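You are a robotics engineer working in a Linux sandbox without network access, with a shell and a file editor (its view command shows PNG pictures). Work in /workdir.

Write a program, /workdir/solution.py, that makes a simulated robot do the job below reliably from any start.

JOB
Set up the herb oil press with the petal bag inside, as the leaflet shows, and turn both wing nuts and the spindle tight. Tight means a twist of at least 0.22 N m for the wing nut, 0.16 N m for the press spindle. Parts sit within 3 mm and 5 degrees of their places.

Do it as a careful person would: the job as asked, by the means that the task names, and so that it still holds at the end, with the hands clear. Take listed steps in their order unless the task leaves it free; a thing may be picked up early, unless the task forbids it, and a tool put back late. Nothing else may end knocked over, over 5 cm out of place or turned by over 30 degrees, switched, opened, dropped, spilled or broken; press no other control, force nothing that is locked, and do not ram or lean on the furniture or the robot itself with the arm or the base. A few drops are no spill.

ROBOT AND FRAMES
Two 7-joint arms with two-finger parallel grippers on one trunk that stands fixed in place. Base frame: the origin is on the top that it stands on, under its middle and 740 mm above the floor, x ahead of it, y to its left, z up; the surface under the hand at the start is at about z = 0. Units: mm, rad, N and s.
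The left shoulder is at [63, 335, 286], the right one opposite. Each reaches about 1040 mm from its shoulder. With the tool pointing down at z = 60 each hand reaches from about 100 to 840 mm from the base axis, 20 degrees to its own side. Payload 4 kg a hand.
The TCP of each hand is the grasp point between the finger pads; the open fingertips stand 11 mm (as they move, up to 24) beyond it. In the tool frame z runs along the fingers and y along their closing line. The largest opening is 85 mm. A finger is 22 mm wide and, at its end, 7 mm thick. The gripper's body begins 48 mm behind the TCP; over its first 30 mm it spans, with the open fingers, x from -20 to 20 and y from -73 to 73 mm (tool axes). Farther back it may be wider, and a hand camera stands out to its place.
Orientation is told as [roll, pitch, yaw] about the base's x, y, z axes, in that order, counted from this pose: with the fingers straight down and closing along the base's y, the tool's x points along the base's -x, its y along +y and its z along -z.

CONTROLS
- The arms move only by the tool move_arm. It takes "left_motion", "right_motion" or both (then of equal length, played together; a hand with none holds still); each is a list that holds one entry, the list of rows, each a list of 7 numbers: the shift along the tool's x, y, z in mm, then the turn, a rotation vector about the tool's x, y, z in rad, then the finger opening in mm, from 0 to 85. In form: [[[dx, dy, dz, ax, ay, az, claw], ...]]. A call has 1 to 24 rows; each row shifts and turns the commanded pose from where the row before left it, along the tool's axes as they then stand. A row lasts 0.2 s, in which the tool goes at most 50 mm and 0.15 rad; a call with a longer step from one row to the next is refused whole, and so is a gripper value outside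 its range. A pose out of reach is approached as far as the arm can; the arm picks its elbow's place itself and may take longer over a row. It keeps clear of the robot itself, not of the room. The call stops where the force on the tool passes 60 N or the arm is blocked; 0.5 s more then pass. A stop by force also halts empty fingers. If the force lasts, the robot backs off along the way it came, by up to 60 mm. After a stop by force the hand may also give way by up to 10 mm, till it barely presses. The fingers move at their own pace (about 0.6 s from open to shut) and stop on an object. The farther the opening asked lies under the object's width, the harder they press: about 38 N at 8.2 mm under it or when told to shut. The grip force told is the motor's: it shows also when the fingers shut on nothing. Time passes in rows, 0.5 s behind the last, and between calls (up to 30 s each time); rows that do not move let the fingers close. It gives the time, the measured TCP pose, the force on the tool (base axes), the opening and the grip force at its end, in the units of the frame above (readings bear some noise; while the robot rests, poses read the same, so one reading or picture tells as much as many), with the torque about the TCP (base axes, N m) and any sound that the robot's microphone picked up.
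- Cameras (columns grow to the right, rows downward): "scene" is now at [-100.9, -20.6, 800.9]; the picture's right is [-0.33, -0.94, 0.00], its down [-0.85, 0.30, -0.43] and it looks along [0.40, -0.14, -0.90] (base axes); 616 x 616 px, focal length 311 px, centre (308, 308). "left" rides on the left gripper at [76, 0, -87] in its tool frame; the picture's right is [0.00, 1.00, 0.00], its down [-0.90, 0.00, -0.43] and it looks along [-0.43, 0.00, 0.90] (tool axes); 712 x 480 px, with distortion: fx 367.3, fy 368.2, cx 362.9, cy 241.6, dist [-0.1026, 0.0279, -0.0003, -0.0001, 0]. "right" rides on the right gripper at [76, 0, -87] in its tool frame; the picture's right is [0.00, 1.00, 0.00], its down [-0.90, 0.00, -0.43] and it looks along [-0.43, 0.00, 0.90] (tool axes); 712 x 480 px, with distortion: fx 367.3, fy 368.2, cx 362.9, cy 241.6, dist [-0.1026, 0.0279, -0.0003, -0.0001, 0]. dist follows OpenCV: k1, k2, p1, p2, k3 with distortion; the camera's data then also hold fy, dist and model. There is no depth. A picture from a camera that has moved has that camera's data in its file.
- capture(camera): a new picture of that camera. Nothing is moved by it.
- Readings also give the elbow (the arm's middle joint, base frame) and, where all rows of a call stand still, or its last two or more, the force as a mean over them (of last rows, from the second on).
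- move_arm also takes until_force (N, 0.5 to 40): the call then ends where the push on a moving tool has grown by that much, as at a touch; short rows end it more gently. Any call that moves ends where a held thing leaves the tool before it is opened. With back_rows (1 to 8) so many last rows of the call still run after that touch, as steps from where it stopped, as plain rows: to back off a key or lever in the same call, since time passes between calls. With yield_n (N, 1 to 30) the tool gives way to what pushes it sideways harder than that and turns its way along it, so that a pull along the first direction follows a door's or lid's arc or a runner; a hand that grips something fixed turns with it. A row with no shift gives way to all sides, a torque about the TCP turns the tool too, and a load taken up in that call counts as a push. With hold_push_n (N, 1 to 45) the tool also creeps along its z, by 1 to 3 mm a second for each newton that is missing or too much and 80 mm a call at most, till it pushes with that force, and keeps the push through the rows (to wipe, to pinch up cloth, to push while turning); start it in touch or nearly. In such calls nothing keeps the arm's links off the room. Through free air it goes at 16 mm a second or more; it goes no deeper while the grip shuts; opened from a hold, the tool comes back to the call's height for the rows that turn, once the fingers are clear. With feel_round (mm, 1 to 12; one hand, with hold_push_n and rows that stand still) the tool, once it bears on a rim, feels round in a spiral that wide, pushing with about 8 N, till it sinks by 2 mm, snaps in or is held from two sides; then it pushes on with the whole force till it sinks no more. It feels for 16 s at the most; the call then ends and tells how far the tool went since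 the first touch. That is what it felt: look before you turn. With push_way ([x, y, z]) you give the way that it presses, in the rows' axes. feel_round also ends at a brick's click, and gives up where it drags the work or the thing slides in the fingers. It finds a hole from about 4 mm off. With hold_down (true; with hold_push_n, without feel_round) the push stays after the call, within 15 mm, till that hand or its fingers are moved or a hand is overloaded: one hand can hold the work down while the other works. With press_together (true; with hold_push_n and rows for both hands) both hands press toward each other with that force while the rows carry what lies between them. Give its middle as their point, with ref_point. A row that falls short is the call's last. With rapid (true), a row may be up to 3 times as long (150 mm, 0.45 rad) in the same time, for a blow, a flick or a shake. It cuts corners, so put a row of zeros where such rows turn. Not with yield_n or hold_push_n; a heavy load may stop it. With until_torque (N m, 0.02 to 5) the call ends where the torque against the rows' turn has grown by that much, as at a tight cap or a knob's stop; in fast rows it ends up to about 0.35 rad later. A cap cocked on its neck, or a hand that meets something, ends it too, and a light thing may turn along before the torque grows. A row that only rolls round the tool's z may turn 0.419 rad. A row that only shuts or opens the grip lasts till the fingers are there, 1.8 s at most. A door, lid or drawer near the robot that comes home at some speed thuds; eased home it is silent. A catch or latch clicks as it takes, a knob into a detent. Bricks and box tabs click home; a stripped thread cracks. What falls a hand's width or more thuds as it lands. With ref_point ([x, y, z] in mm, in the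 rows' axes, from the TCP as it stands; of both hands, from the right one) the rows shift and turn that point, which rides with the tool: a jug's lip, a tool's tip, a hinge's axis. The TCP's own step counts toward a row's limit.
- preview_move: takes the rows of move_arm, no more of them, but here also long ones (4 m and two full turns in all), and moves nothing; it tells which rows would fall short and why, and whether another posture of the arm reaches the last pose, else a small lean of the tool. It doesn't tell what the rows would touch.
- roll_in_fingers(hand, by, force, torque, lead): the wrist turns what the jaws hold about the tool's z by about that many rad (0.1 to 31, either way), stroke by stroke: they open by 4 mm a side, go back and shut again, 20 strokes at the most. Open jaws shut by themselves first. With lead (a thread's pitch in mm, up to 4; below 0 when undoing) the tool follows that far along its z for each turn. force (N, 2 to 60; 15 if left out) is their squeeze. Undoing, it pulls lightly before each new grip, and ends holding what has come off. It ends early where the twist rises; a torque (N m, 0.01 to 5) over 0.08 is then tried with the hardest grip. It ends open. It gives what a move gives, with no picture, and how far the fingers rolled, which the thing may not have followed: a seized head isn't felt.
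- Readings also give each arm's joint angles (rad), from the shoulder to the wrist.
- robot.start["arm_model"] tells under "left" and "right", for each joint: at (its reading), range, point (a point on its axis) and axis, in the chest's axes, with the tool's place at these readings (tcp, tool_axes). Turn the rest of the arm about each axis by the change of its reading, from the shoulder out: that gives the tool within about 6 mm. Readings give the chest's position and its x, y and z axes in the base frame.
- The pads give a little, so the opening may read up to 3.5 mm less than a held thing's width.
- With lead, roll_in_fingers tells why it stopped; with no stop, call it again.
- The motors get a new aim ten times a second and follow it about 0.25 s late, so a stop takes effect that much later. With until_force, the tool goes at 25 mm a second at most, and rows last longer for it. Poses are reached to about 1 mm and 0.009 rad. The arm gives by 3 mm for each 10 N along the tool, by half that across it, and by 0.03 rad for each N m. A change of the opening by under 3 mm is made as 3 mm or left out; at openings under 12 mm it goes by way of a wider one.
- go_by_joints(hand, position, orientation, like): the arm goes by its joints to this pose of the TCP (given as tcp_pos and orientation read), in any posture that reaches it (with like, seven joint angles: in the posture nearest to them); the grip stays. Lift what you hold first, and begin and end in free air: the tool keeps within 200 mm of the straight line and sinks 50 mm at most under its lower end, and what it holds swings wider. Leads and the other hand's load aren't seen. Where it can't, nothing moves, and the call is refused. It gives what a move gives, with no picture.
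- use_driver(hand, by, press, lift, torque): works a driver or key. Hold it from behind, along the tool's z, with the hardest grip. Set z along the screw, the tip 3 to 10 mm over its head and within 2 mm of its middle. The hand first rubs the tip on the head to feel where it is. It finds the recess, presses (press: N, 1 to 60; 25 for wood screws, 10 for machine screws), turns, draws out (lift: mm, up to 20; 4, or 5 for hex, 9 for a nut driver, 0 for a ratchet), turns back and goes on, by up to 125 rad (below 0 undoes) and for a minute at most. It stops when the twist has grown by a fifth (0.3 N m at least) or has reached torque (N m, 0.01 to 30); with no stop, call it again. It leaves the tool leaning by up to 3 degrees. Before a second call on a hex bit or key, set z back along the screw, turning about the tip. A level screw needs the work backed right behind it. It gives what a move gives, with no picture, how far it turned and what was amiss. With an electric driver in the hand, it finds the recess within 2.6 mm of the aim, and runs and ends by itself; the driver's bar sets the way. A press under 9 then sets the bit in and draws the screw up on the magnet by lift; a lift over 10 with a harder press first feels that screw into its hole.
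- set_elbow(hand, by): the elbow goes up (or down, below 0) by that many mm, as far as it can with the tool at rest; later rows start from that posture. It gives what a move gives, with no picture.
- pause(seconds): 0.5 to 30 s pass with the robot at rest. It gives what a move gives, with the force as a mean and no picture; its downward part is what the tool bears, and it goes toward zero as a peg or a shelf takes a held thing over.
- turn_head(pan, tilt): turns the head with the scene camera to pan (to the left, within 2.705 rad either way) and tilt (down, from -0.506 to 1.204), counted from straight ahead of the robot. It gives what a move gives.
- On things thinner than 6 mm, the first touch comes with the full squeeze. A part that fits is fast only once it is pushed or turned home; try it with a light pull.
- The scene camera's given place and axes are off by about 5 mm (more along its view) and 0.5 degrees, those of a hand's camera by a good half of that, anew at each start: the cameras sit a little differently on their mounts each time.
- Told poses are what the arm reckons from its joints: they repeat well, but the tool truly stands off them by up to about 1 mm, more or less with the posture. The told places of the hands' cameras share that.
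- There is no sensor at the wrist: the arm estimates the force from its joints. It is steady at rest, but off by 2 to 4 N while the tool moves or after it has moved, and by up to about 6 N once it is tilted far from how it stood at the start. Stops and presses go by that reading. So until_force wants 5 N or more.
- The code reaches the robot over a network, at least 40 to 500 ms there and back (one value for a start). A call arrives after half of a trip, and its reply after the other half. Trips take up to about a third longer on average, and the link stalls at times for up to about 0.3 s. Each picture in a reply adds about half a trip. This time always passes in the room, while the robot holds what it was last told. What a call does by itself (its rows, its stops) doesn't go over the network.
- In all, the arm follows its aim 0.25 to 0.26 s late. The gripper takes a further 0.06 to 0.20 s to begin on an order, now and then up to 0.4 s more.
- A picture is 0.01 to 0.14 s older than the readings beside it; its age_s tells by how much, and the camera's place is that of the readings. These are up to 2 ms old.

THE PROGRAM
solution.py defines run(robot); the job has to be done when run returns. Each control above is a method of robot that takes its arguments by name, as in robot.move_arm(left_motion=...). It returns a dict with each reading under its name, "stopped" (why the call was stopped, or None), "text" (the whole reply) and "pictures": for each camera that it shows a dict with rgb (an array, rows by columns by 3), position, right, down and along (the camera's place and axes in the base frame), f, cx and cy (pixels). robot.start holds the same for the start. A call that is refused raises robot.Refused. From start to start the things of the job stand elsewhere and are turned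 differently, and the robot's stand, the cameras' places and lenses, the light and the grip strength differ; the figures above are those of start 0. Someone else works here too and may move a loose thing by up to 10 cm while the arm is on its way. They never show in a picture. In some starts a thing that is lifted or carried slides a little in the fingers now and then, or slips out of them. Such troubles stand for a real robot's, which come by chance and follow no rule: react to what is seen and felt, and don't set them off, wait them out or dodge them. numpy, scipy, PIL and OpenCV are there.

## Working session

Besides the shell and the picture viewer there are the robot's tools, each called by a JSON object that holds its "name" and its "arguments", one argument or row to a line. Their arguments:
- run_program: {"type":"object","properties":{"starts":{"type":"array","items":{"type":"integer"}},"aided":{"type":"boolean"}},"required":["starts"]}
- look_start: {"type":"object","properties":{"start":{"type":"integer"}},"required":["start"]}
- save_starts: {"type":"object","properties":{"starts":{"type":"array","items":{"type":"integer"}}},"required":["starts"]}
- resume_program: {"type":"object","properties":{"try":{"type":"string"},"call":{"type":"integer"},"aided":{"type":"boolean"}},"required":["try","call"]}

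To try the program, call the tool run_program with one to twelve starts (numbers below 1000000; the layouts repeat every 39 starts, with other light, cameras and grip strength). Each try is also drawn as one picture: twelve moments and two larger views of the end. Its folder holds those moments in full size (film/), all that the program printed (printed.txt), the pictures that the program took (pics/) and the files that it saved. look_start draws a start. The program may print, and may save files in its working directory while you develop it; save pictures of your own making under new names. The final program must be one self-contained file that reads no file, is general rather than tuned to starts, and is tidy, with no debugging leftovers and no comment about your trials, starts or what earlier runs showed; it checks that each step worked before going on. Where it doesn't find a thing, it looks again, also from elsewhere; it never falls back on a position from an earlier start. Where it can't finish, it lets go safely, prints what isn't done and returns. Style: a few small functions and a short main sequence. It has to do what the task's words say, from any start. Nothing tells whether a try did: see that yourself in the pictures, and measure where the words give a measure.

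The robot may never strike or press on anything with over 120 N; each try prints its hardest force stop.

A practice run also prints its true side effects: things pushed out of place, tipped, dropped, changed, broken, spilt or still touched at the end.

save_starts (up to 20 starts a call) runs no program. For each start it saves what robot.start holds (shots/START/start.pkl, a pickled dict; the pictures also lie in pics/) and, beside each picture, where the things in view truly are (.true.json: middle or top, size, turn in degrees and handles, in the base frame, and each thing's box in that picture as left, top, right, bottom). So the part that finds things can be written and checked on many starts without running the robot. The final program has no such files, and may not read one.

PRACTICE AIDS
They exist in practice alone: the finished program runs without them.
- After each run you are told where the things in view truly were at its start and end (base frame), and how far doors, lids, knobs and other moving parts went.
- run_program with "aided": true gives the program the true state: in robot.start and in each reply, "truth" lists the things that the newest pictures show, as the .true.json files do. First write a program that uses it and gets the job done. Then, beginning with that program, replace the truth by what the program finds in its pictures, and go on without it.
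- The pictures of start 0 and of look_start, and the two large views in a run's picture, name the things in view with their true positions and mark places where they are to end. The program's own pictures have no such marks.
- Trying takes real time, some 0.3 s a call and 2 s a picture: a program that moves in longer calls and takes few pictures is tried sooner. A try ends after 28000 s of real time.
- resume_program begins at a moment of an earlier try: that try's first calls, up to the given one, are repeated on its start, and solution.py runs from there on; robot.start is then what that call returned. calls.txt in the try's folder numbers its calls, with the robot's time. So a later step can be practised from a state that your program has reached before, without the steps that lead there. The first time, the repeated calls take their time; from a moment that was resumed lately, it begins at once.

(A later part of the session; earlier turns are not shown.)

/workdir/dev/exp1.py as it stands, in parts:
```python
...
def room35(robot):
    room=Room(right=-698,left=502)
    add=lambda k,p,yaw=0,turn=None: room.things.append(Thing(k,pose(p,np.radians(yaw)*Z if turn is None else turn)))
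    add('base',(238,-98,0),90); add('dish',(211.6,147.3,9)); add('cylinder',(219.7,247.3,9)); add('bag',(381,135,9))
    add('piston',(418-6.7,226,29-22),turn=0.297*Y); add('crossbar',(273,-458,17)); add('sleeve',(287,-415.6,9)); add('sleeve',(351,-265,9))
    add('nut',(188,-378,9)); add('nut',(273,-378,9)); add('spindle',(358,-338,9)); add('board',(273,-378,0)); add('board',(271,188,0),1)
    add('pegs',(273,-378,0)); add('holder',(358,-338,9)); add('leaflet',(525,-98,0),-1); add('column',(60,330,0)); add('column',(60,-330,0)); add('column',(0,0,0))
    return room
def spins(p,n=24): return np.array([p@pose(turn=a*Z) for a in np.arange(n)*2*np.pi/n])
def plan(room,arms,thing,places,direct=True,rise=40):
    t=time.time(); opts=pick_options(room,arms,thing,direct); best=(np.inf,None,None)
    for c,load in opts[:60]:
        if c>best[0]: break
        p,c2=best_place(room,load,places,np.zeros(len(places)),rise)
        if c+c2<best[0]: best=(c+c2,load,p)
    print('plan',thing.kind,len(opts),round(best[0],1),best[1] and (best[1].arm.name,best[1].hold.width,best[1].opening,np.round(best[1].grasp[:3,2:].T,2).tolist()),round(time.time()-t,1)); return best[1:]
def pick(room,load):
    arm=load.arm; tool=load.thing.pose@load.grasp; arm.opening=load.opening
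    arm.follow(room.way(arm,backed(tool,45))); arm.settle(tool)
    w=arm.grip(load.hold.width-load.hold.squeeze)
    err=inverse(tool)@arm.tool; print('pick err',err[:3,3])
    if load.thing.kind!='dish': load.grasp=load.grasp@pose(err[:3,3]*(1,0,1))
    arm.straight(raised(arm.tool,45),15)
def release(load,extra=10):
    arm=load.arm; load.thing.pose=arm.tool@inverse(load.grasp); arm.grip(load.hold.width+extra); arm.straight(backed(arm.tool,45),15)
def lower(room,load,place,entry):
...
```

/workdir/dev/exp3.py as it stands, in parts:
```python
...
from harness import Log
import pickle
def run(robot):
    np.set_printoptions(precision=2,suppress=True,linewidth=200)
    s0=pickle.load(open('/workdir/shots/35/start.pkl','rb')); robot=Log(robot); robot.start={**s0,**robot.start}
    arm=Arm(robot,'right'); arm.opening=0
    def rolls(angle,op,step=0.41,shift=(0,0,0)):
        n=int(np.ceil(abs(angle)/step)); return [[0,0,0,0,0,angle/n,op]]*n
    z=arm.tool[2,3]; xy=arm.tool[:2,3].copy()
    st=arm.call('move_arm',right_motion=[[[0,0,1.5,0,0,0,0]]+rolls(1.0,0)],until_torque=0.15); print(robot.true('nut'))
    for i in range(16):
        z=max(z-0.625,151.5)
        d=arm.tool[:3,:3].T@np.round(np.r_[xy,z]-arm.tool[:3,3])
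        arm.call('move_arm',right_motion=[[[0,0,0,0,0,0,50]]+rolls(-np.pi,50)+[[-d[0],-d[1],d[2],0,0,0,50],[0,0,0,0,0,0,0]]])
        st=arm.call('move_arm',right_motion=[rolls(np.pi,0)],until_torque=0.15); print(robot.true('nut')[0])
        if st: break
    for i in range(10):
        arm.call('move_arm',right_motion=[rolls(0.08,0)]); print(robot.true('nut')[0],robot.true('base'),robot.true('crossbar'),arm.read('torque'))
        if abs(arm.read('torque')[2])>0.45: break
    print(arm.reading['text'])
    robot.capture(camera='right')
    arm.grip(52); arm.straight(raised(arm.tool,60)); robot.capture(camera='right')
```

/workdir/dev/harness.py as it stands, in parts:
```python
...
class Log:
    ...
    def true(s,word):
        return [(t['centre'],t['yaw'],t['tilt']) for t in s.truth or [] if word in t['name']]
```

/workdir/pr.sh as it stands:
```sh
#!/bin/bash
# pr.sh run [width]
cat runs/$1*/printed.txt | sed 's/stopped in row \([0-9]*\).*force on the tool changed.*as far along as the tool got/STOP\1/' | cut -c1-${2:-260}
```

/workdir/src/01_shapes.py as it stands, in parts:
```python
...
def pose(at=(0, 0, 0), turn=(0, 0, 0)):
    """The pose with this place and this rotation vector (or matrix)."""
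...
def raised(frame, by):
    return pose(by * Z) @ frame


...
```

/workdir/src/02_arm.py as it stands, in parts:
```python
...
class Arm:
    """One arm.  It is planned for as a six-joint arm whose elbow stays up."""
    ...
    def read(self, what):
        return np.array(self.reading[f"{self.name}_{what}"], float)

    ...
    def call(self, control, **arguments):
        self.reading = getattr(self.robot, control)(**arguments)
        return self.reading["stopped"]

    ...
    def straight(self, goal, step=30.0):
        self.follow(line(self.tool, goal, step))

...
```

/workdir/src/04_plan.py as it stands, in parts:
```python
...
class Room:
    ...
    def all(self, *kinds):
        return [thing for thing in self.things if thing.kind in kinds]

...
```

{"name": "resume_program", "arguments": {
  "try": "011_start35",
  "call": 114,
  "aided": true
}}

```text
start 35: the program ran to its end; ended at 229 s after 17 calls; force stops 0; side effects: none; picture: runs/013_start35/film.png
truly, at the start (base frame, mm): press base middle [238.0, -98.0, 70.0], turned -90.0 degrees; drip dish middle [212.0, 147.0, 22.0], turned -89.0 degrees; perforated cylinder middle [220.0, 247.0, 41.0], turned -89.0 degrees; petal bag middle [381.0, 135.0, 27.0], turned -176.0 degrees; wooden piston middle [418.0, 226.0, 29.0], turned -116.0 degrees; crossbar middle [273.0, -458.0, 24.0], turned 0.0 degrees; spacer sleeve middle [287.0, -416.0, 34.0], turned 109.0 degrees; spacer sleeve middle [351.0, -265.0, 34.0], turned 160.0 degrees; wing nut middle [188.0, -378.0, 21.0], turned 0.0 degrees; wing nut middle [273.0, -378.0, 21.0], turned 0.0 degrees; press spindle middle [358.0, -338.0, 51.0], turned 180.0 degrees; press leaflet middle [525.0, -98.0, 133.0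], turned -91.0 degrees; screw board middle [273.0, -378.0, 19.0], turned -90.0 degrees
truly, at the end (base frame, mm): press base middle [238.0, -98.0, 70.0], turned -90.0 degrees; drip dish middle [238.0, -98.0, 25.0], turned -105.0 degrees; perforated cylinder middle [239.0, -98.0, 48.0], turned -119.0 degrees; wooden piston middle [239.0, -98.0, 81.0], turned -177.0 degrees; crossbar middle [238.0, -99.0, 118.0], turned 90.0 degrees; spacer sleeve middle [238.0, -28.0, 86.0], turned -176.0 degrees; spacer sleeve middle [238.0, -168.0, 86.0], turned -170.0 degrees; wing nut middle [238.0, -28.0, 143.0], turned -68.0 degrees; wing nut middle [273.0, -378.0, 21.0], turned 0.0 degrees; press spindle middle [358.0, -338.0, 51.0], turned -180.0 degrees; dish board middle [271.0, 188.0, 5.0], turned -89.0 degrees; press leaflet middle [525.0, -98.0, 133.0], turned -91.0 degrees; desk fan cord middle [371.0, 653.0, 171.0]; desk fan plug middle [636.0, 610.0, 290.0], turned -90.0 degrees; screw board middle [273.0, -378.0, 19.0], turned -90.0 degrees
-0.04 -0.27  0.11]
  #9 t223.4 r 1  p[237.9,-27.1,158.1] o[-0.005,-0.002,-0.94] F[-0.6,0.9,-1.2] Tz-0.02 op0/18.0 g22.8 q[0.4,0.5,-0.9,2.0,0.4,0.9,0.7]   [1.8|23]
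([238.0, -28.0, 143.0], -50.0, 0) [([238.0, -98.0, 70.0], -90.0, 0)] [([238.0, -99.0, 118.0], 90.0, 0)] [-0.12 -0.17 -0.02]
  #10 t224.2 r 1  p[237.9,-27.1,158.1] o[-0.004,-0.002,-1.019] F[-0.9,0.6,-1.6] Tz-0.01 op0/18.0 g22.6 q[0.4,0.4,-0.9,2.0,0.4,0.9,0.6]   [1.9|25]
([238.0, -28.0, 143.0], -54.0, 0) [([238.0, -98.0, 70.0], -90.0, 0)] [([238.0, -99.0, 118.0], 90.0, 0)] [-0.18 -0.17 -0.01]
  #11 t224.9 r 1  p[238.0,-27.1,158.1] o[-0.003,-0.002,-1.103] F[-0.6,0.3,-1.6] Tz-0.04 op0/18.0 g22.3 q[0.4,0.4,-0.8,2.0,0.4,0.9,0.6]   [1.9|27]
([238.0, -28.0, 143.0], -59.0, 0) [([238.0, -98.0, 70.0], -90.0, 0)] [([238.0, -99.0, 118.0], 90.0, 0)] [-0.16 -0.23 -0.04]
  #12 t225.7 r 1  p[238.0,-27.1,158.1] o[-0.002,-0.002,-1.18] F[-0.6,0.9,-0.9] Tz0.05 op0/18.0 g22.8 q[0.4,0.4,-0.8,2.0,0.4,0.9,0.5]   [1.9|29]
([238.0, -28.0, 143.0], -64.0, 0) [([238.0, -98.0, 70.0], -90.0, 0)] [([238.0, -99.0, 118.0], 90.0, 0)] [-0.25 -0.13  0.05]
  #13 t226.5 r 1  p[238.1,-27.0,158.1] o[-0.002,-0.002,-1.262] F[-0.2,0.3,-1.5] Tz0.05 op0/18.0 g22.8 q[0.4,0.4,-0.8,2.0,0.4,0.9,0.4]   [1.8|31]
([238.0, -28.0, 143.0], -68.0, 0) [([238.0, -98.0, 70.0], -90.0, 0)] [([238.0, -99.0, 118.0], 90.0, 0)] [-0.12 -0.06  0.05]
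time_s: 226.5
left_tcp_pos: [331.8, 399.3, 400.9]
left_orientation: [0.0, -0.002, 3.138]
left_force: [0.5, -1.2, 0.9]
left_torque: [-0.02, 0.01, -0.17]
left_opening: 29.5
left_grasp_force: 0.0
left_joint angles: [-0.356, -0.077, -0.091, 1.632, -0.007, 1.588, 0.269]
left_elbow: [27.0, 324.1, 704.8]
right_tcp_pos: [238.1, -27.0, 158.1]
right_orientation: [-0.002, -0.002, -1.262]
right_force: [-0.2, 0.3, -1.5]
right_torque: [-0.12, -0.06, 0.05]
right_opening: 18.0
right_grasp_force: 22.8
right_joint angles: [0.443, 0.421, -0.784, 2.018, 0.389, 0.859, 0.436]
right_elbow: [215.2, -264.9, 671.9]
right joints allow a turn about the tool's z of: [4.712, -3.665]
chest position: [-0.1, -0.0, 285.8]
chest axes: [[1.0, 0.0, 0.0], [0.0, 1.0, 0.0], [0.0, 0.0, 1.0]]
head pan, tilt: [-0.164, 1.087]
  #14 capture right  [1.1]
  #15 t227.8 r 1  p[238.1,-27.0,158.1] o[-0.002,-0.002,-1.262] F[-0.5,0.2,-1.6] Tz0.04 op52.0/52.0 g0.1 q[0.4,0.4,-0.8,2.0,0.4,0.9,0.4]   [1.5|33]
  #16 t228.8 r 2  p[237.5,-27.8,218.5] o[0.0,0.0,-1.262] F[0.6,1.2,-1.5] Tz-0.06 op52.0/52.0 g0.0 q[0.4,0.3,-0.9,1.9,0.3,1.0,0.5]   [1.0|34]
  #17 capture right  [0.9]
```

```bash
cd /workdir && ./pr.sh 013 300
```

```text
  #1 t212.2 r 4 {'until_torque': 0.15} p[237.7,-28.0,159.9] o[0.003,-0.002,-2.725] F[0.1,1.0,0.6] Tz0.05 op0/18.0 g20.2 q[0.9,0.3,-0.1,2.0,0.1,0.8,-0.7] stopped in row 3 (right hand): the torque grew by the amount asked; the commanded pose is now the measured one  [2.8|3]
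[([238.0, -28.0, 143.0], 24.0, 0), ([273.0, -378.0, 21.0], 0.0, 0)]
  #2 t217.1 r 11  p[237.8,-27.8,159.0] o[-0.002,0.005,0.417] F[-1.6,2.2,-1.5] Tz-0.1 op0/18.0 g23.1 q[0.2,0.9,-1.6,2.0,1.0,1.3,1.5]   [6.2|9]
  #3 t218.7 r 8 {'until_torque': 0.15} p[237.6,-27.4,158.2] o[-0.004,0.002,-0.469] F[-1.5,1.2,0.5] Tz-0.18 op0/18.0 g23.4 q[0.3,0.5,-1.0,2.0,0.5,0.9,1.1] stopped in row 3 (right hand): the torque grew by the amount asked; the commanded pose is now the measured one  [3.9|13]
([238.0, -28.0, 143.0], -23.0, 0)
  #4 t219.4 r 1  p[237.6,-27.4,158.2] o[-0.003,0.002,-0.537] F[-1.2,0.9,-0.2] Tz-0.1 op0/18.0 g22.3 q[0.3,0.5,-1.0,2.0,0.5,0.9,1.0]   [1.8|15]
([238.0, -28.0, 143.0], -27.0, 0) [([238.0, -98.0, 70.0], -90.0, 0)] [([238.0, -99.0, 118.0], 90.0, 0)] [-0.24 -0.24 -0.1 ]
  #5 t220.2 r 1  p[237.7,-27.3,158.2] o[-0.004,0.002,-0.62] F[-0.8,0.8,-1.3] Tz0.01 op0/18.0 g22.6 q[0.3,0.5,-1.0,2.0,0.5,0.9,1.0]   [1.8|16]
([238.0, -28.0, 143.0], -32.0, 0) [([238.0, -98.0, 70.0], -90.0, 0)] [([238.0, -99.0, 118.0], 90.0, 0)] [-0.1  -0.18  0.01]
  #6 t221.0 r 1  p[237.7,-27.3,158.2] o[-0.002,0.002,-0.702] F[1.3,2.1,-1.3] Tz0.02 op0/18.0 g22.3 q[0.3,0.5,-0.9,2.0,0.5,0.9,0.9]   [1.9|18]
([238.0, -28.0, 143.0], -37.0, 0) [([238.0, -98.0, 70.0], -90.0, 0)] [([238.0, -99.0, 118.0], 90.0, 0)] [-0.32 -0.02  0.02]
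  #7 t221.8 r 1  p[237.7,-27.3,158.2] o[-0.002,0.002,-0.784] F[-0.3,0.7,0.1] Tz0.01 op0/18.0 g22.9 q[0.4,0.5,-0.9,2.0,0.5,0.9,0.8]   [1.7|20]
([238.0, -28.0, 143.0], -41.0, 0) [([238.0, -98.0, 70.0], -90.0, 0)] [([238.0, -99.0, 118.0], 90.0, 0)] [-0.15 -0.06  0.01]
  #8 t222.6 r 1  p[237.8,-27.1,158.1] o[-0.006,-0.002,-0.862] F[-0.8,0.6,-1.7] Tz0.11 op0/18.0 g23.0 q[0.4,0.5,-0.9,2.0,0.5,0.9,0.8]   [1.5|22]
([238.0, -28.0, 143.0], -45.0, 0) [([238.0, -98.0, 70.0], -90.0, 0)] [([238.0, -99.0, 118.0], 90.0, 0)] [-0.04 -0.27  0.11]
  #9 t223.4 r 1  p[237.9,-27.1,158.1] o[-0.005,-0.002,-0.94] F[-0.6,0.9,-1.2] Tz-0.02 op0/18.0 g22.8 q[0.4,0.5,-0.9,2.0,0.4,0.9,0.7]   [1.8|23]
([238.0, -28.0, 143.0], -50.0, 0) [([238.0, -98.0, 70.0], -90.0, 0)] [([238.0, -99.0, 118.0], 90.0, 0)] [-0.12 -0.17 -0.02]
  #10 t224.2 r 1  p[237.9,-27.1,158.1] o[-0.004,-0.002,-1.019] F[-0.9,0.6,-1.6] Tz-0.01 op0/18.0 g22.6 q[0.4,0.4,-0.9,2.0,0.4,0.9,0.6]   [1.9|25]
([238.0, -28.0, 143.0], -54.0, 0) [([238.0, -98.0, 70.0], -90.0, 0)] [([238.0, -99.0, 118.0], 90.0, 0)] [-0.18 -0.17 -0.01]
  #11 t224.9 r 1  p[238.0,-27.1,158.1] o[-0.003,-0.002,-1.103] F[-0.6,0.3,-1.6] Tz-0.04 op0/18.0 g22.3 q[0.4,0.4,-0.8,2.0,0.4,0.9,0.6]   [1.9|27]
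([238.0, -28.0, 143.0], -59.0, 0) [([238.0, -98.0, 70.0], -90.0, 0)] [([238.0, -99.0, 118.0], 90.0, 0)] [-0.16 -0.23 -0.04]
  #12 t225.7 r 1  p[238.0,-27.1,158.1] o[-0.002,-0.002,-1.18] F[-0.6,0.9,-0.9] Tz0.05 op0/18.0 g22.8 q[0.4,0.4,-0.8,2.0,0.4,0.9,0.5]   [1.9|29]
([238.0, -28.0, 143.0], -64.0, 0) [([238.0, -98.0, 70.0], -90.0, 0)] [([238.0, -99.0, 118.0], 90.0, 0)] [-0.25 -0.13  0.05]
  #13 t226.5 r 1  p[238.1,-27.0,158.1] o[-0.002,-0.002,-1.262] F[-0.2,0.3,-1.5] Tz0.05 op0/18.0 g22.8 q[0.4,0.4,-0.8,2.0,0.4,0.9,0.4]   [1.8|31]
([238.0, -28.0, 143.0], -68.0, 0) [([238.0, -98.0, 70.0], -90.0, 0)] [([238.0, -99.0, 118.0], 90.0, 0)] [-0.12 -0.06  0.05]
time_s: 226.5
left_tcp_pos: [331.8, 399.3, 400.9]
left_orientation: [0.0, -0.002, 3.138]
left_force: [0.5, -1.2, 0.9]
left_torque: [-0.02, 0.01, -0.17]
left_opening: 29.5
left_grasp_force: 0.0
left_joint angles: [-0.356, -0.077, -0.091, 1.632, -0.007, 1.588, 0.269]
left_elbow: [27.0, 324.1, 704.8]
right_tcp_pos: [238.1, -27.0, 158.1]
right_orientation: [-0.002, -0.002, -1.262]
right_force: [-0.2, 0.3, -1.5]
right_torque: [-0.12, -0.06, 0.05]
right_opening: 18.0
right_grasp_force: 22.8
right_joint angles: [0.443, 0.421, -0.784, 2.018, 0.389, 0.859, 0.436]
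right_elbow: [215.2, -264.9, 671.9]
right joints allow a turn about the tool's z of: [4.712, -3.665]
chest position: [-0.1, -0.0, 285.8]
chest axes: [[1.0, 0.0, 0.0], [0.0, 1.0, 0.0], [0.0, 0.0, 1.0]]
head pan, tilt: [-0.164, 1.087]
  #14 capture right  [1.1]
  #15 t227.8 r 1  p[238.1,-27.0,158.1] o[-0.002,-0.002,-1.262] F[-0.5,0.2,-1.6] Tz0.04 op52.0/52.0 g0.1 q[0.4,0.4,-0.8,2.0,0.4,0.9,0.4]   [1.5|33]
  #16 t228.8 r 2  p[237.5,-27.8,218.5] o[0.0,0.0,-1.262] F[0.6,1.2,-1.5] Tz-0.06 op52.0/52.0 g0.0 q[0.4,0.3,-0.9,1.9,0.3,1.0,0.5]   [1.0|34]
  #17 capture right  [0.9]
```

```bash
cd /workdir && sed -i 's/until_torque=0.15/until_torque=0.33/g; s/rolls(1.0,0)/rolls(1.3,0)/; s/if abs(arm.read(.torque.)\[2\])>0.45: break/if abs(arm.read("torque")[2])>0.6: break/' dev/exp3.py && cat src/01_shapes.py src/02_arm.py src/04_plan.py dev/exp3.py > solution.py
```

```text
(no output)
```

{"name": "resume_program", "arguments": {
  "try": "011_start35",
  "call": 114,
  "aided": true
}}

```text
start 35: the program ran to its end; ended at 317 s after 31 calls; force stops 0; side effects: none; picture: runs/014_start35/film.png
truly, at the start (base frame, mm): press base middle [238.0, -98.0, 70.0], turned -90.0 degrees; drip dish middle [212.0, 147.0, 22.0], turned -89.0 degrees; perforated cylinder middle [220.0, 247.0, 41.0], turned -89.0 degrees; petal bag middle [381.0, 135.0, 27.0], turned -176.0 degrees; wooden piston middle [418.0, 226.0, 29.0], turned -116.0 degrees; crossbar middle [273.0, -458.0, 24.0], turned 0.0 degrees; spacer sleeve middle [287.0, -416.0, 34.0], turned 109.0 degrees; spacer sleeve middle [351.0, -265.0, 34.0], turned 160.0 degrees; wing nut middle [188.0, -378.0, 21.0], turned 0.0 degrees; wing nut middle [273.0, -378.0, 21.0], turned 0.0 degrees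; press spindle middle [358.0, -338.0, 51.0], turned 180.0 degrees; press leaflet middle [525.0, -98.0, 133.0], turned -91.0 degrees; screw board middle [273.0, -378.0, 19.0], turned -90.0 degrees
truly, at the end (base frame, mm): press base middle [239.0, -100.0, 70.0], turned -91.0 degrees; drip dish middle [239.0, -100.0, 25.0], turned -106.0 degrees; perforated cylinder middle [240.0, -99.0, 48.0], turned -120.0 degrees; wooden piston middle [240.0, -99.0, 81.0], turned -178.0 degrees; crossbar middle [239.0, -100.0, 117.0], turned 89.0 degrees; spacer sleeve middle [240.0, -29.0, 85.0], turned -177.0 degrees; spacer sleeve middle [238.0, -169.0, 86.0], turned -171.0 degrees; wing nut middle [240.0, -30.0, 136.0], turned -4.0 degrees; wing nut middle [273.0, -378.0, 21.0], turned 0.0 degrees; press spindle middle [358.0, -338.0, 51.0], turned -180.0 degrees; dish board middle [271.0, 188.0, 5.0], turned -89.0 degrees; press leaflet middle [525.0, -98.0, 133.0], turned -91.0 degrees; desk fan cord middle [371.0, 653.0, 171.0]; desk fan plug middle [636.0, 610.0, 290.0], turned -90.0 degrees; screw board middle [273.0, -378.0, 19.0], turned -90.0 degrees
183]
([239.0, -30.0, 138.0], -28.0, 0)
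  #22 t302.6 r 11  p[238.6,-30.4,153.6] o[0.008,-0.002,-0.775] F[4.2,5.5,-0.3] Tz0.05 op0/17.6 g22.5 q[0.2,0.7,-1.3,2.0,0.8,1.0,0.5]   [10.0|193]
  #23 t305.4 r 8 {'until_torque': 0.33} p[237.1,-28.9,152.9] o[-0.005,-0.005,2.37] F[-2.8,10.7,-1.3] Tz0.02 op0/17.6 g23.1 q[1.8,0.5,1.1,2.1,-0.5,0.9,-1.2]   [9.2|202]
([238.0, -30.0, 136.0], 153.0, 0)
  #24 t310.4 r 11  p[239.2,-30.8,153.3] o[0.005,-0.004,-0.775] F[1.8,3.5,-1.7] Tz0.0 op0/17.6 g22.5 q[0.2,0.7,-1.3,2.0,0.8,1.0,0.5]   [7.8|210]
  #25 t313.3 r 8 {'until_torque': 0.33} p[239.4,-29.3,152.9] o[-0.011,0.0,2.682] F[0.6,1.2,0.6] Tz0.18 op0/18.0 g23.1 q[1.7,0.4,0.9,2.1,-0.4,0.8,-1.0] stopped in row 8 (right hand): the torque grew by the amount asked; the commanded pose is now the measured one  [8.5|218]
([240.0, -30.0, 136.0], 2.0, 0)
  #26 t314.1 r 1  p[239.5,-29.4,152.9] o[-0.01,0.002,2.62] F[1.4,0.9,-0.8] Tz0.44 op0/18.4 g23.4 q[1.7,0.4,0.9,2.1,-0.4,0.8,-1.1]   [2.0|220]
([240.0, -30.0, 136.0], 0.0, 0) [([239.0, -100.0, 70.0], -91.0, 0)] [([239.0, -100.0, 117.0], 89.0, 0)] [-0.28 -0.2   0.44]
  #27 t314.9 r 1  p[239.6,-29.5,152.9] o[-0.011,0.002,2.539] F[2.8,-0.4,-1.6] Tz0.63 op0/18.8 g22.8 q[1.8,0.4,1.0,2.1,-0.5,0.9,-1.1]   [2.0|222]
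([240.0, -30.0, 136.0], -4.0, 0) [([239.0, -100.0, 70.0], -91.0, 0)] [([239.0, -100.0, 117.0], 89.0, 0)] [ 0.02 -0.21  0.63]
time_s: 314.9
left_tcp_pos: [331.8, 399.3, 400.8]
left_orientation: [0.0, -0.002, 3.138]
left_force: [0.6, -1.5, 1.0]
left_torque: [0.07, 0.02, -0.19]
left_opening: 29.5
left_grasp_force: 0.0
left_joint angles: [-0.356, -0.077, -0.091, 1.632, -0.007, 1.588, 0.269]
left_elbow: [27.0, 324.2, 705.1]
right_tcp_pos: [239.6, -29.5, 152.9]
right_orientation: [-0.011, 0.002, 2.539]
right_force: [2.8, -0.4, -1.6]
right_torque: [0.02, -0.21, 0.63]
right_opening: 18.8
right_grasp_force: 22.8
right_joint angles: [1.752, 0.414, 0.96, 2.084, -0.452, 0.853, -1.131]
right_elbow: [35.9, -157.0, 668.9]
right joints allow a turn about the tool's z of: [2.094, -6.109]
chest position: [-0.1, -0.0, 285.8]
chest axes: [[1.0, 0.0, 0.0], [0.0, 1.0, 0.0], [0.0, 0.0, 1.0]]
head pan, tilt: [-0.164, 1.087]
  #28 capture right  [1.2]
  #29 t316.2 r 1  p[238.7,-29.4,152.9] o[-0.01,0.0,2.52] F[0.7,0.2,-1.5] Tz0.1 op52.0/51.6 g0.0 q[1.8,0.4,1.0,2.1,-0.5,0.9,-1.2]   [1.4|225]
  #30 t317.2 r 2  p[239.0,-29.7,212.7] o[-0.012,0.0,2.52] F[-0.2,0.8,-1.6] Tz0.03 op52.0/51.6 g0.1 q[1.9,0.3,1.0,2.0,-0.3,1.0,-1.3]   [0.7|226]
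  #31 capture right  [0.8]
```

```bash
cd /workdir && ./pr.sh 014 240 | grep -v '^left\|^right\|^chest\|^head'
```

```text
  #1 t213.2 r 5 {'until_torque': 0.33} p[237.6,-27.4,159.7] o[0.0,0.003,2.365] F[0.7,3.3,1.3] Tz0.11 op0/18.0 g20.4 q[1.7,0.4,0.8,2.1,-0.4,0.9,-1.4]   [5.2|5]
[([238.0, -28.0, 143.0], -44.0, 0), ([273.0, -378.0, 21.0], 0.0, 0)]
  #2 t217.9 r 11  p[238.7,-28.6,159.4] o[0.0,-0.005,-0.78] F[3.2,2.0,-0.5] Tz-0.02 op0/18.0 g23.0 q[0.2,0.8,-1.5,2.0,0.9,1.2,0.4]   [6.9|12]
  #3 t220.6 r 8 {'until_torque': 0.33} p[237.3,-27.5,158.5] o[0.0,-0.002,2.358] F[-2.2,5.2,-1.9] Tz0.01 op0/17.6 g22.9 q[1.7,0.4,0.9,2.1,-0.4,0.9,-1.4]   [7.3|19]
([238.0, -28.0, 143.0], 148.0, 0)
  #4 t226.0 r 11  p[238.8,-29.0,159.1] o[0.0,-0.003,-0.777] F[0.9,1.5,0.2] Tz-0.01 op0/17.6 g22.8 q[0.1,0.8,-1.5,2.0,0.9,1.2,0.4]   [9.7|29]
  #5 t228.8 r 8 {'until_torque': 0.33} p[236.6,-26.8,158.0] o[-0.007,-0.004,2.358] F[-2.0,6.2,-0.4] Tz-0.02 op0/17.2 g23.1 q[1.7,0.4,0.8,2.1,-0.4,0.8,-1.4]   [7.3|36]
([238.0, -28.0, 142.0], -30.0, 0)
  #6 t234.4 r 11  p[239.5,-29.7,159.5] o[-0.001,-0.003,-0.779] F[2.8,2.4,1.3] Tz-0.04 op0/17.2 g23.0 q[0.1,0.8,-1.5,2.0,0.9,1.2,0.4]   [8.1|44]
  #7 t237.2 r 8 {'until_torque': 0.33} p[239.0,-26.1,158.4] o[-0.009,-0.007,2.365] F[-1.3,8.6,-0.1] Tz0.01 op0/17.6 g23.3 q[1.7,0.4,0.9,2.1,-0.4,0.9,-1.4]   [8.1|53]
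([241.0, -28.0, 142.0], 152.0, 0)
  #8 t242.1 r 11  p[240.5,-28.6,159.5] o[0.009,0.0,-0.78] F[5.4,10.6,-2.4] Tz-0.01 op0/17.2 g22.8 q[0.1,0.8,-1.4,2.0,0.9,1.2,0.4]   [7.1|60]
  #9 t244.8 r 8 {'until_torque': 0.33} p[237.8,-26.9,158.8] o[-0.011,0.0,2.37] F[-0.9,12.1,-0.5] Tz0.06 op0/17.6 g22.9 q[1.7,0.4,0.9,2.1,-0.4,0.9,-1.4]   [9.0|69]
([239.0, -28.0, 141.0], -28.0, 0)
  #10 t250.2 r 11  p[240.1,-30.1,156.4] o[0.011,-0.002,-0.777] F[3.5,9.0,-1.6] Tz-0.07 op0/17.2 g23.0 q[0.1,0.8,-1.4,2.0,0.9,1.1,0.4]   [9.4|78]
  #11 t252.9 r 8 {'until_torque': 0.33} p[239.0,-26.1,157.4] o[-0.012,-0.006,2.368] F[1.1,14.9,0.2] Tz0.11 op0/17.6 g22.6 q[1.7,0.4,0.9,2.1,-0.4,0.9,-1.3]   [10.9|89]
([242.0, -29.0, 142.0], 152.0, 1)
  #12 t258.9 r 11  p[238.4,-29.7,156.1] o[0.011,0.002,-0.777] F[3.4,10.7,-1.1] Tz-0.02 op0/17.2 g22.8 q[0.2,0.8,-1.4,2.0,0.9,1.1,0.4]   [10.3|99]
  #13 t261.7 r 8 {'until_torque': 0.33} p[237.9,-28.3,157.2] o[-0.014,-0.007,2.374] F[0.8,14.9,-1.9] Tz0.03 op0/17.6 g23.2 q[1.8,0.4,1.0,2.1,-0.4,0.9,-1.3]   [9.3|108]
([240.0, -30.0, 142.0], -28.0, 1)
  #14 t267.6 r 11  p[239.5,-31.0,154.7] o[0.011,0.0,-0.782] F[5.0,8.4,-1.9] Tz-0.15 op0/17.2 g22.9 q[0.2,0.7,-1.4,2.0,0.8,1.1,0.4]   [9.5|118]
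  #15 t271.4 r 8 {'until_torque': 0.33} p[238.4,-27.4,155.3] o[-0.016,-0.005,2.374] F[0.9,15.6,-0.5] Tz0.12 op0/17.6 g22.3 q[1.8,0.4,1.0,2.1,-0.5,0.9,-1.3]   [12.4|130]
([242.0, -30.0, 141.0], 152.0, 1)
  #16 t277.0 r 11  p[237.3,-30.8,155.0] o[0.01,0.0,-0.775] F[3.4,10.4,0.7] Tz-0.09 op0/17.2 g23.2 q[0.2,0.7,-1.4,2.0,0.8,1.1,0.5]   [7.4|138]
  #17 t280.9 r 8 {'until_torque': 0.33} p[236.9,-28.9,154.4] o[-0.016,-0.002,2.37] F[1.8,15.3,-1.3] Tz-0.11 op0/17.6 g22.9 q[1.8,0.4,1.0,2.1,-0.5,0.9,-1.3]   [11.0|149]
([239.0, -30.0, 139.0], -28.0, 0)
  #18 t286.1 r 11  p[239.5,-32.0,154.1] o[0.01,-0.002,-0.778] F[5.2,6.0,-1.1] Tz-0.02 op0/17.2 g23.1 q[0.2,0.7,-1.3,2.0,0.8,1.1,0.5]   [7.5|156]
  #19 t288.8 r 8 {'until_torque': 0.33} p[237.7,-29.2,154.1] o[-0.012,-0.008,2.374] F[1.2,12.9,-0.9] Tz-0.07 op0/17.6 g22.8 q[1.8,0.4,1.0,2.1,-0.5,0.9,-1.2]   [9.0|165]
([240.0, -31.0, 139.0], 153.0, 0)
  #20 t294.2 r 11  p[239.9,-30.7,153.8] o[0.011,0.0,-0.773] F[5.1,7.8,-2.8] Tz0.04 op0/17.2 g23.2 q[0.2,0.7,-1.3,2.0,0.8,1.1,0.5]   [8.7|174]
  #21 t296.9 r 8 {'until_torque': 0.33} p[237.5,-29.2,153.5] o[-0.012,-0.002,2.368] F[1.5,11.6,-1.2] Tz0.01 op0/17.6 g22.9 q[1.8,0.4,1.1,2.1,-0.5,0.9,-1.2]   [9.1|183]
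([239.0, -30.0, 138.0], -28.0, 0)
  #22 t302.6 r 11  p[238.6,-30.4,153.6] o[0.008,-0.002,-0.775] F[4.2,5.5,-0.3] Tz0.05 op0/17.6 g22.5 q[0.2,0.7,-1.3,2.0,0.8,1.0,0.5]   [10.0|193]
  #23 t305.4 r 8 {'until_torque': 0.33} p[237.1,-28.9,152.9] o[-0.005,-0.005,2.37] F[-2.8,10.7,-1.3] Tz0.02 op0/17.6 g23.1 q[1.8,0.5,1.1,2.1,-0.5,0.9,-1.2]   [9.2|202]
([238.0, -30.0, 136.0], 153.0, 0)
  #24 t310.4 r 11  p[239.2,-30.8,153.3] o[0.005,-0.004,-0.775] F[1.8,3.5,-1.7] Tz0.0 op0/17.6 g22.5 q[0.2,0.7,-1.3,2.0,0.8,1.0,0.5]   [7.8|210]
  #25 t313.3 r 8 {'until_torque': 0.33} p[239.4,-29.3,152.9] o[-0.011,0.0,2.682] F[0.6,1.2,0.6] Tz0.18 op0/18.0 g23.1 q[1.7,0.4,0.9,2.1,-0.4,0.8,-1.0] stopped in row 8 (right hand): the torque grew by the amount asked; the commanded pose is
([240.0, -30.0, 136.0], 2.0, 0)
  #26 t314.1 r 1  p[239.5,-29.4,152.9] o[-0.01,0.002,2.62] F[1.4,0.9,-0.8] Tz0.44 op0/18.4 g23.4 q[1.7,0.4,0.9,2.1,-0.4,0.8,-1.1]   [2.0|220]
([240.0, -30.0, 136.0], 0.0, 0) [([239.0, -100.0, 70.0], -91.0, 0)] [([239.0, -100.0, 117.0], 89.0, 0)] [-0.28 -0.2   0.44]
  #27 t314.9 r 1  p[239.6,-29.5,152.9] o[-0.011,0.002,2.539] F[2.8,-0.4,-1.6] Tz0.63 op0/18.8 g22.8 q[1.8,0.4,1.0,2.1,-0.5,0.9,-1.1]   [2.0|222]
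([240.0, -30.0, 136.0], -4.0, 0) [([239.0, -100.0, 70.0], -91.0, 0)] [([239.0, -100.0, 117.0], 89.0, 0)] [ 0.02 -0.21  0.63]
time_s: 314.9
  #28 capture right  [1.2]
  #29 t316.2 r 1  p[238.7,-29.4,152.9] o[-0.01,0.0,2.52] F[0.7,0.2,-1.5] Tz0.1 op52.0/51.6 g0.0 q[1.8,0.4,1.0,2.1,-0.5,0.9,-1.2]   [1.4|225]
  #30 t317.2 r 2  p[239.0,-29.7,212.7] o[-0.012,0.0,2.52] F[-0.2,0.8,-1.6] Tz0.03 op52.0/51.6 g0.1 q[1.9,0.3,1.0,2.0,-0.3,1.0,-1.3]   [0.7|226]
  #31 capture right  [0.8]
```

```bash
cd /workdir
python - <<'E'
s=open('dev/exp1.py').read()
s=s[:s.index("def run(robot)")]+'''import pickle
def run(robot):
    np.set_printoptions(precision=2,suppress=True,linewidth=200)
    s0=pickle.load(open('/workdir/shots/35/start.pkl','rb')); robot=Log(robot); robot.start={**s0,**robot.start}
    room=room35(robot); base=room.all('base')[0].pose; arm=Arm(robot,'right'); arm.opening=0; arms=[None,arm]
    for k,i,p in [('dish',0,(0,0,12)),('cylinder',0,(0,0,16)),('bag',0,(0,0,22)),('piston',0,(0,0,58)),('sleeve',0,(70,0,61)),('sleeve',1,(-70,0,61)),('crossbar',0,(0,0,111)),('nut',0,(-70,0,125))]: room.all(k)[i].pose=base@pose(p)
    def do(kind,i,places,entry,arms,direct=True,keep=False):
        th=room.all(kind)[i]; load,p=plan(room,arms,th,places,direct); pick(room,load); print(robot.true(kind)); lower(room,load,p,entry)
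        if keep: return load
        release(load); print(robot.true(kind))
    def rolls(angle,op,step=0.41):
        n=int(np.ceil(abs(angle)/step)); return [[0,0,0,0,0,angle/n,op]]*n
    def screw(first):
        arm.call('move_arm',right_motion=[[[0,0,1.0,0,0,0,8]]+rolls(first,8)]); print(robot.true('nut'))
        arm.call('move_arm',right_motion=[[[0,0,0,0,0,0,48],[0,0,0,0,0,0,48]]+rolls(-np.pi+0.5,48)+[[0,0,0,0,0,0,21]]])
        for i in range(16):
            st=arm.call('move_arm',right_motion=[rolls(np.pi,21)],until_torque=0.33); print(robot.true('nut'),robot.true('base'))
            if st: break
            arm.call('move_arm',right_motion=[rolls(-np.pi,48)+[[0,0,0,0,0,0,21]]])
        for i in range(10):
            arm.call('move_arm',right_motion=[rolls(0.08,21)]); print(robot.true('nut'),robot.true('base'),arm.read('torque'))
            if abs(arm.read('torque')[2])>0.5: break
        robot.pause(seconds=1)
        arm.call('move_arm',right_motion=[rolls(-0.5,34)]); arm.opening=34; arm.straight(raised(arm.tool,50)); print(robot.true('nut'))
    screw(1.3)
    do('nut',1,spins(pose((370,-470,9))),2,arms[1:],False)
    do('nut',1,spins(base@pose((70,0,126))),16,arms[1:],True,True)
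    screw(1.3); room.all('nut')[1].pose=base@pose((70,0,125))
    robot.capture(camera='right')
    do('spindle',0,spins(base@pose((0,0,110))),15,arms[1:],True,True)
    robot.capture(camera='right')
'''
open('dev/exp3.py','w').write(s)
E
cat src/01_shapes.py src/02_arm.py src/04_plan.py dev/exp3.py > solution.py; python - <<'E'
import numpy as np,cv2
print(cv2.Rodrigues(np.radians(90)*np.array([0,0,1.]))[0]@[70,0,0]+[238,-98,0])
E
```

```text
[238. -28.   0.]
```

```bash
cd /workdir && python - <<'E'
s=open('dev/exp3.py').read()
s=s.replace("('nut',0,(-70,0,125))","('nut',0,(70,0,125))").replace("pose((70,0,126))","pose((-70,0,126))").replace("[1].pose=base@pose((70,0,125))","[1].pose=base@pose((-70,0,125))")
open('dev/exp3.py','w').write(s)
E
cat src/01_shapes.py src/02_arm.py src/04_plan.py dev/exp3.py > solution.py
```

```text
(no output)
```

{"name": "resume_program", "arguments": {
  "try": "011_start35",
  "call": 114,
  "aided": true
}}

```text
start 35: the program ran to its end; ended at 443 s after 89 calls; force stops 0; side effects: press screw is still touched; picture: runs/015_start35/film.png
truly, at the start (base frame, mm): press base middle [238.0, -98.0, 70.0], turned -90.0 degrees; drip dish middle [212.0, 147.0, 22.0], turned -89.0 degrees; perforated cylinder middle [220.0, 247.0, 41.0], turned -89.0 degrees; petal bag middle [381.0, 135.0, 27.0], turned -176.0 degrees; wooden piston middle [418.0, 226.0, 29.0], turned -116.0 degrees; crossbar middle [273.0, -458.0, 24.0], turned 0.0 degrees; spacer sleeve middle [287.0, -416.0, 34.0], turned 109.0 degrees; spacer sleeve middle [351.0, -265.0, 34.0], turned 160.0 degrees; wing nut middle [188.0, -378.0, 21.0], turned 0.0 degrees; wing nut middle [273.0, -378.0, 21.0], turned 0.0 degrees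; press spindle middle [358.0, -338.0, 51.0], turned 180.0 degrees; press leaflet middle [525.0, -98.0, 133.0], turned -91.0 degrees; screw board middle [273.0, -378.0, 19.0], turned -90.0 degrees
truly, at the end (base frame, mm): press base middle [238.0, -98.0, 70.0], turned -90.0 degrees; drip dish middle [238.0, -98.0, 25.0], turned -105.0 degrees; perforated cylinder middle [239.0, -98.0, 48.0], turned -119.0 degrees; wooden piston middle [239.0, -98.0, 81.0], turned -177.0 degrees; crossbar middle [238.0, -99.0, 117.0], turned 90.0 degrees; spacer sleeve middle [238.0, -28.0, 85.0], turned -176.0 degrees; spacer sleeve middle [238.0, -168.0, 85.0], turned -170.0 degrees; wing nut middle [238.0, -28.0, 136.0], turned -6.0 degrees; wing nut middle [238.0, -168.0, 136.0], turned 10.0 degrees; press spindle middle [238.0, -99.0, 163.0], turned -120.0 degrees; press leaflet middle [525.0, -98.0, 133.0], turned -91.0 degrees; screw board middle [273.0, -378.0, 19.0], turned -90.0 degrees; desk fan cord middle [371.0, 653.0, 171.0]; dish board middle [271.0, 188.0, 5.0], turned -89.0 degrees; desk fan plug middle [636.0, 610.0, 290.0], turned -90.0 degrees
68.0, 136.0], 10.0, 0)] [([238.0, -98.0, 70.0], -90.0, 0)] [-0.38 -0.15  0.52]
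  #76 t425.1 r pause {'seconds': 1} p[237.5,-168.3,157.7] o[0.0,-0.007,2.602] F[-0.2,0.7,-1.2] Tz0.42 op/25.2 g9.5 q[0.1,0.1,-0.7,2.3,0.1,0.7,-1.4]   [2.5|314]
  #77 t426.1 r 2  p[237.3,-167.9,157.1] o[-0.003,-0.007,3.091] F[0.0,0.7,-2.2] Tz0.06 op34/34.4 g0.1 q[-0.2,0.2,-1.1,2.3,0.3,0.7,-1.1]   [1.6|315]
  #78 t427.1 r 2  p[237.1,-168.5,207.7] o[-0.003,-0.002,3.089] F[0.4,1.9,-1.9] Tz-0.08 op34.0/34.4 g0.2 q[-0.5,-0.0,-1.2,2.2,-0.0,0.9,-0.7]   [0.7|316]
[([238.0, -28.0, 136.0], -6.0, 0), ([238.0, -168.0, 136.0], 10.0, 0)]
  #79 capture right  [0.9]
plan spindle 210 2.4 ('right', 41, 57, [[-0.0, 0.0, -1.0], [0.0, -0.0, 84.34]]) 2.3
  #80 t431.9 r 8  p[357.6,-338.4,137.6] o[0.004,-0.003,2.093] F[1.3,0.6,-0.6] Tz0.01 op57.0/57.1 g0.1 q[-0.6,0.3,-0.7,2.2,0.3,0.7,-1.4]   [3.4|323]
  #81 t433.1 r 3  p[358.1,-337.3,93.3] o[0.0,-0.002,2.095] F[0.3,0.6,-1.1] Tz-0.01 op57.0/57.1 g0.0 q[-0.5,0.4,-0.6,2.3,0.4,0.6,-1.5]   [1.4|324]
  #82 t433.9 r 1  p[358.2,-338.6,93.0] o[0.0,0.0,2.095] F[-0.1,0.9,-1.3] Tz0.09 op57.0/57.1 g0.1 q[-0.5,0.4,-0.6,2.3,0.4,0.5,-1.5]   [0.7|325]
  #83 t434.7 r 1  p[358.2,-337.2,93.1] o[0.0,0.0,2.095] F[-0.7,0.2,-1.6] Tz0.05 op57.0/57.1 g0.0 q[-0.5,0.4,-0.6,2.3,0.4,0.5,-1.5]   [0.6|325]
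  #84 t435.9 r 1  p[358.2,-337.3,93.3] o[0.0,0.0,2.095] F[-1.1,0.1,-0.9] Tz0.02 op31.0/45.6 g22.8 q[-0.5,0.4,-0.6,2.3,0.4,0.5,-1.5]   [1.1|326]
pick err [-0.51 -0.52  0.04]
  #85 t437.3 r 4  p[358.1,-337.0,138.2] o[0.0,0.0,2.095] F[0.3,1.6,-1.9] Tz0.01 op31.0/45.6 g22.6 q[-0.6,0.3,-0.7,2.2,0.3,0.7,-1.4]   [1.8|328]
[([358.0, -337.0, 96.0], -180.0, 0)]
  #86 t440.1 r 10  p[236.2,-98.5,234.1] o[0.002,0.002,-3.138] F[1.1,0.2,-3.9] Tz0.02 op31.0/45.6 g22.7 q[-0.2,0.2,-1.2,2.0,0.2,1.0,-1.2]   [3.5|332]
  #87 t441.1 r 2  p[237.9,-98.0,213.0] o[-0.005,0.002,3.142] F[0.3,1.3,-3.0] Tz-0.11 op31.0/45.6 g22.9 q[-0.1,0.2,-1.2,2.1,0.3,1.0,-1.2]   [1.4|333]
  #88 t442.6 r 8 {'until_force': 6} p[237.9,-98.8,204.8] o[-0.003,0.0,3.14] F[-1.3,0.9,-0.7] Tz0.01 op31.0/45.6 g22.5 q[-0.1,0.3,-1.1,2.1,0.3,1.0,-1.2] stopped in row 5 (right hand): the force on the tool changed by as much as was asked; the commanded pose now lies on the row's line,as far along as the tool got  [3.0|336]
lowered spindle [ 0.41 -0.55 10.5 ] stopped in row 5 (right hand): the force on the tool changed by as much as was asked; the commanded pose now lies on the row's line, as far along as the tool got
  #89 capture right  [0.9]
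```

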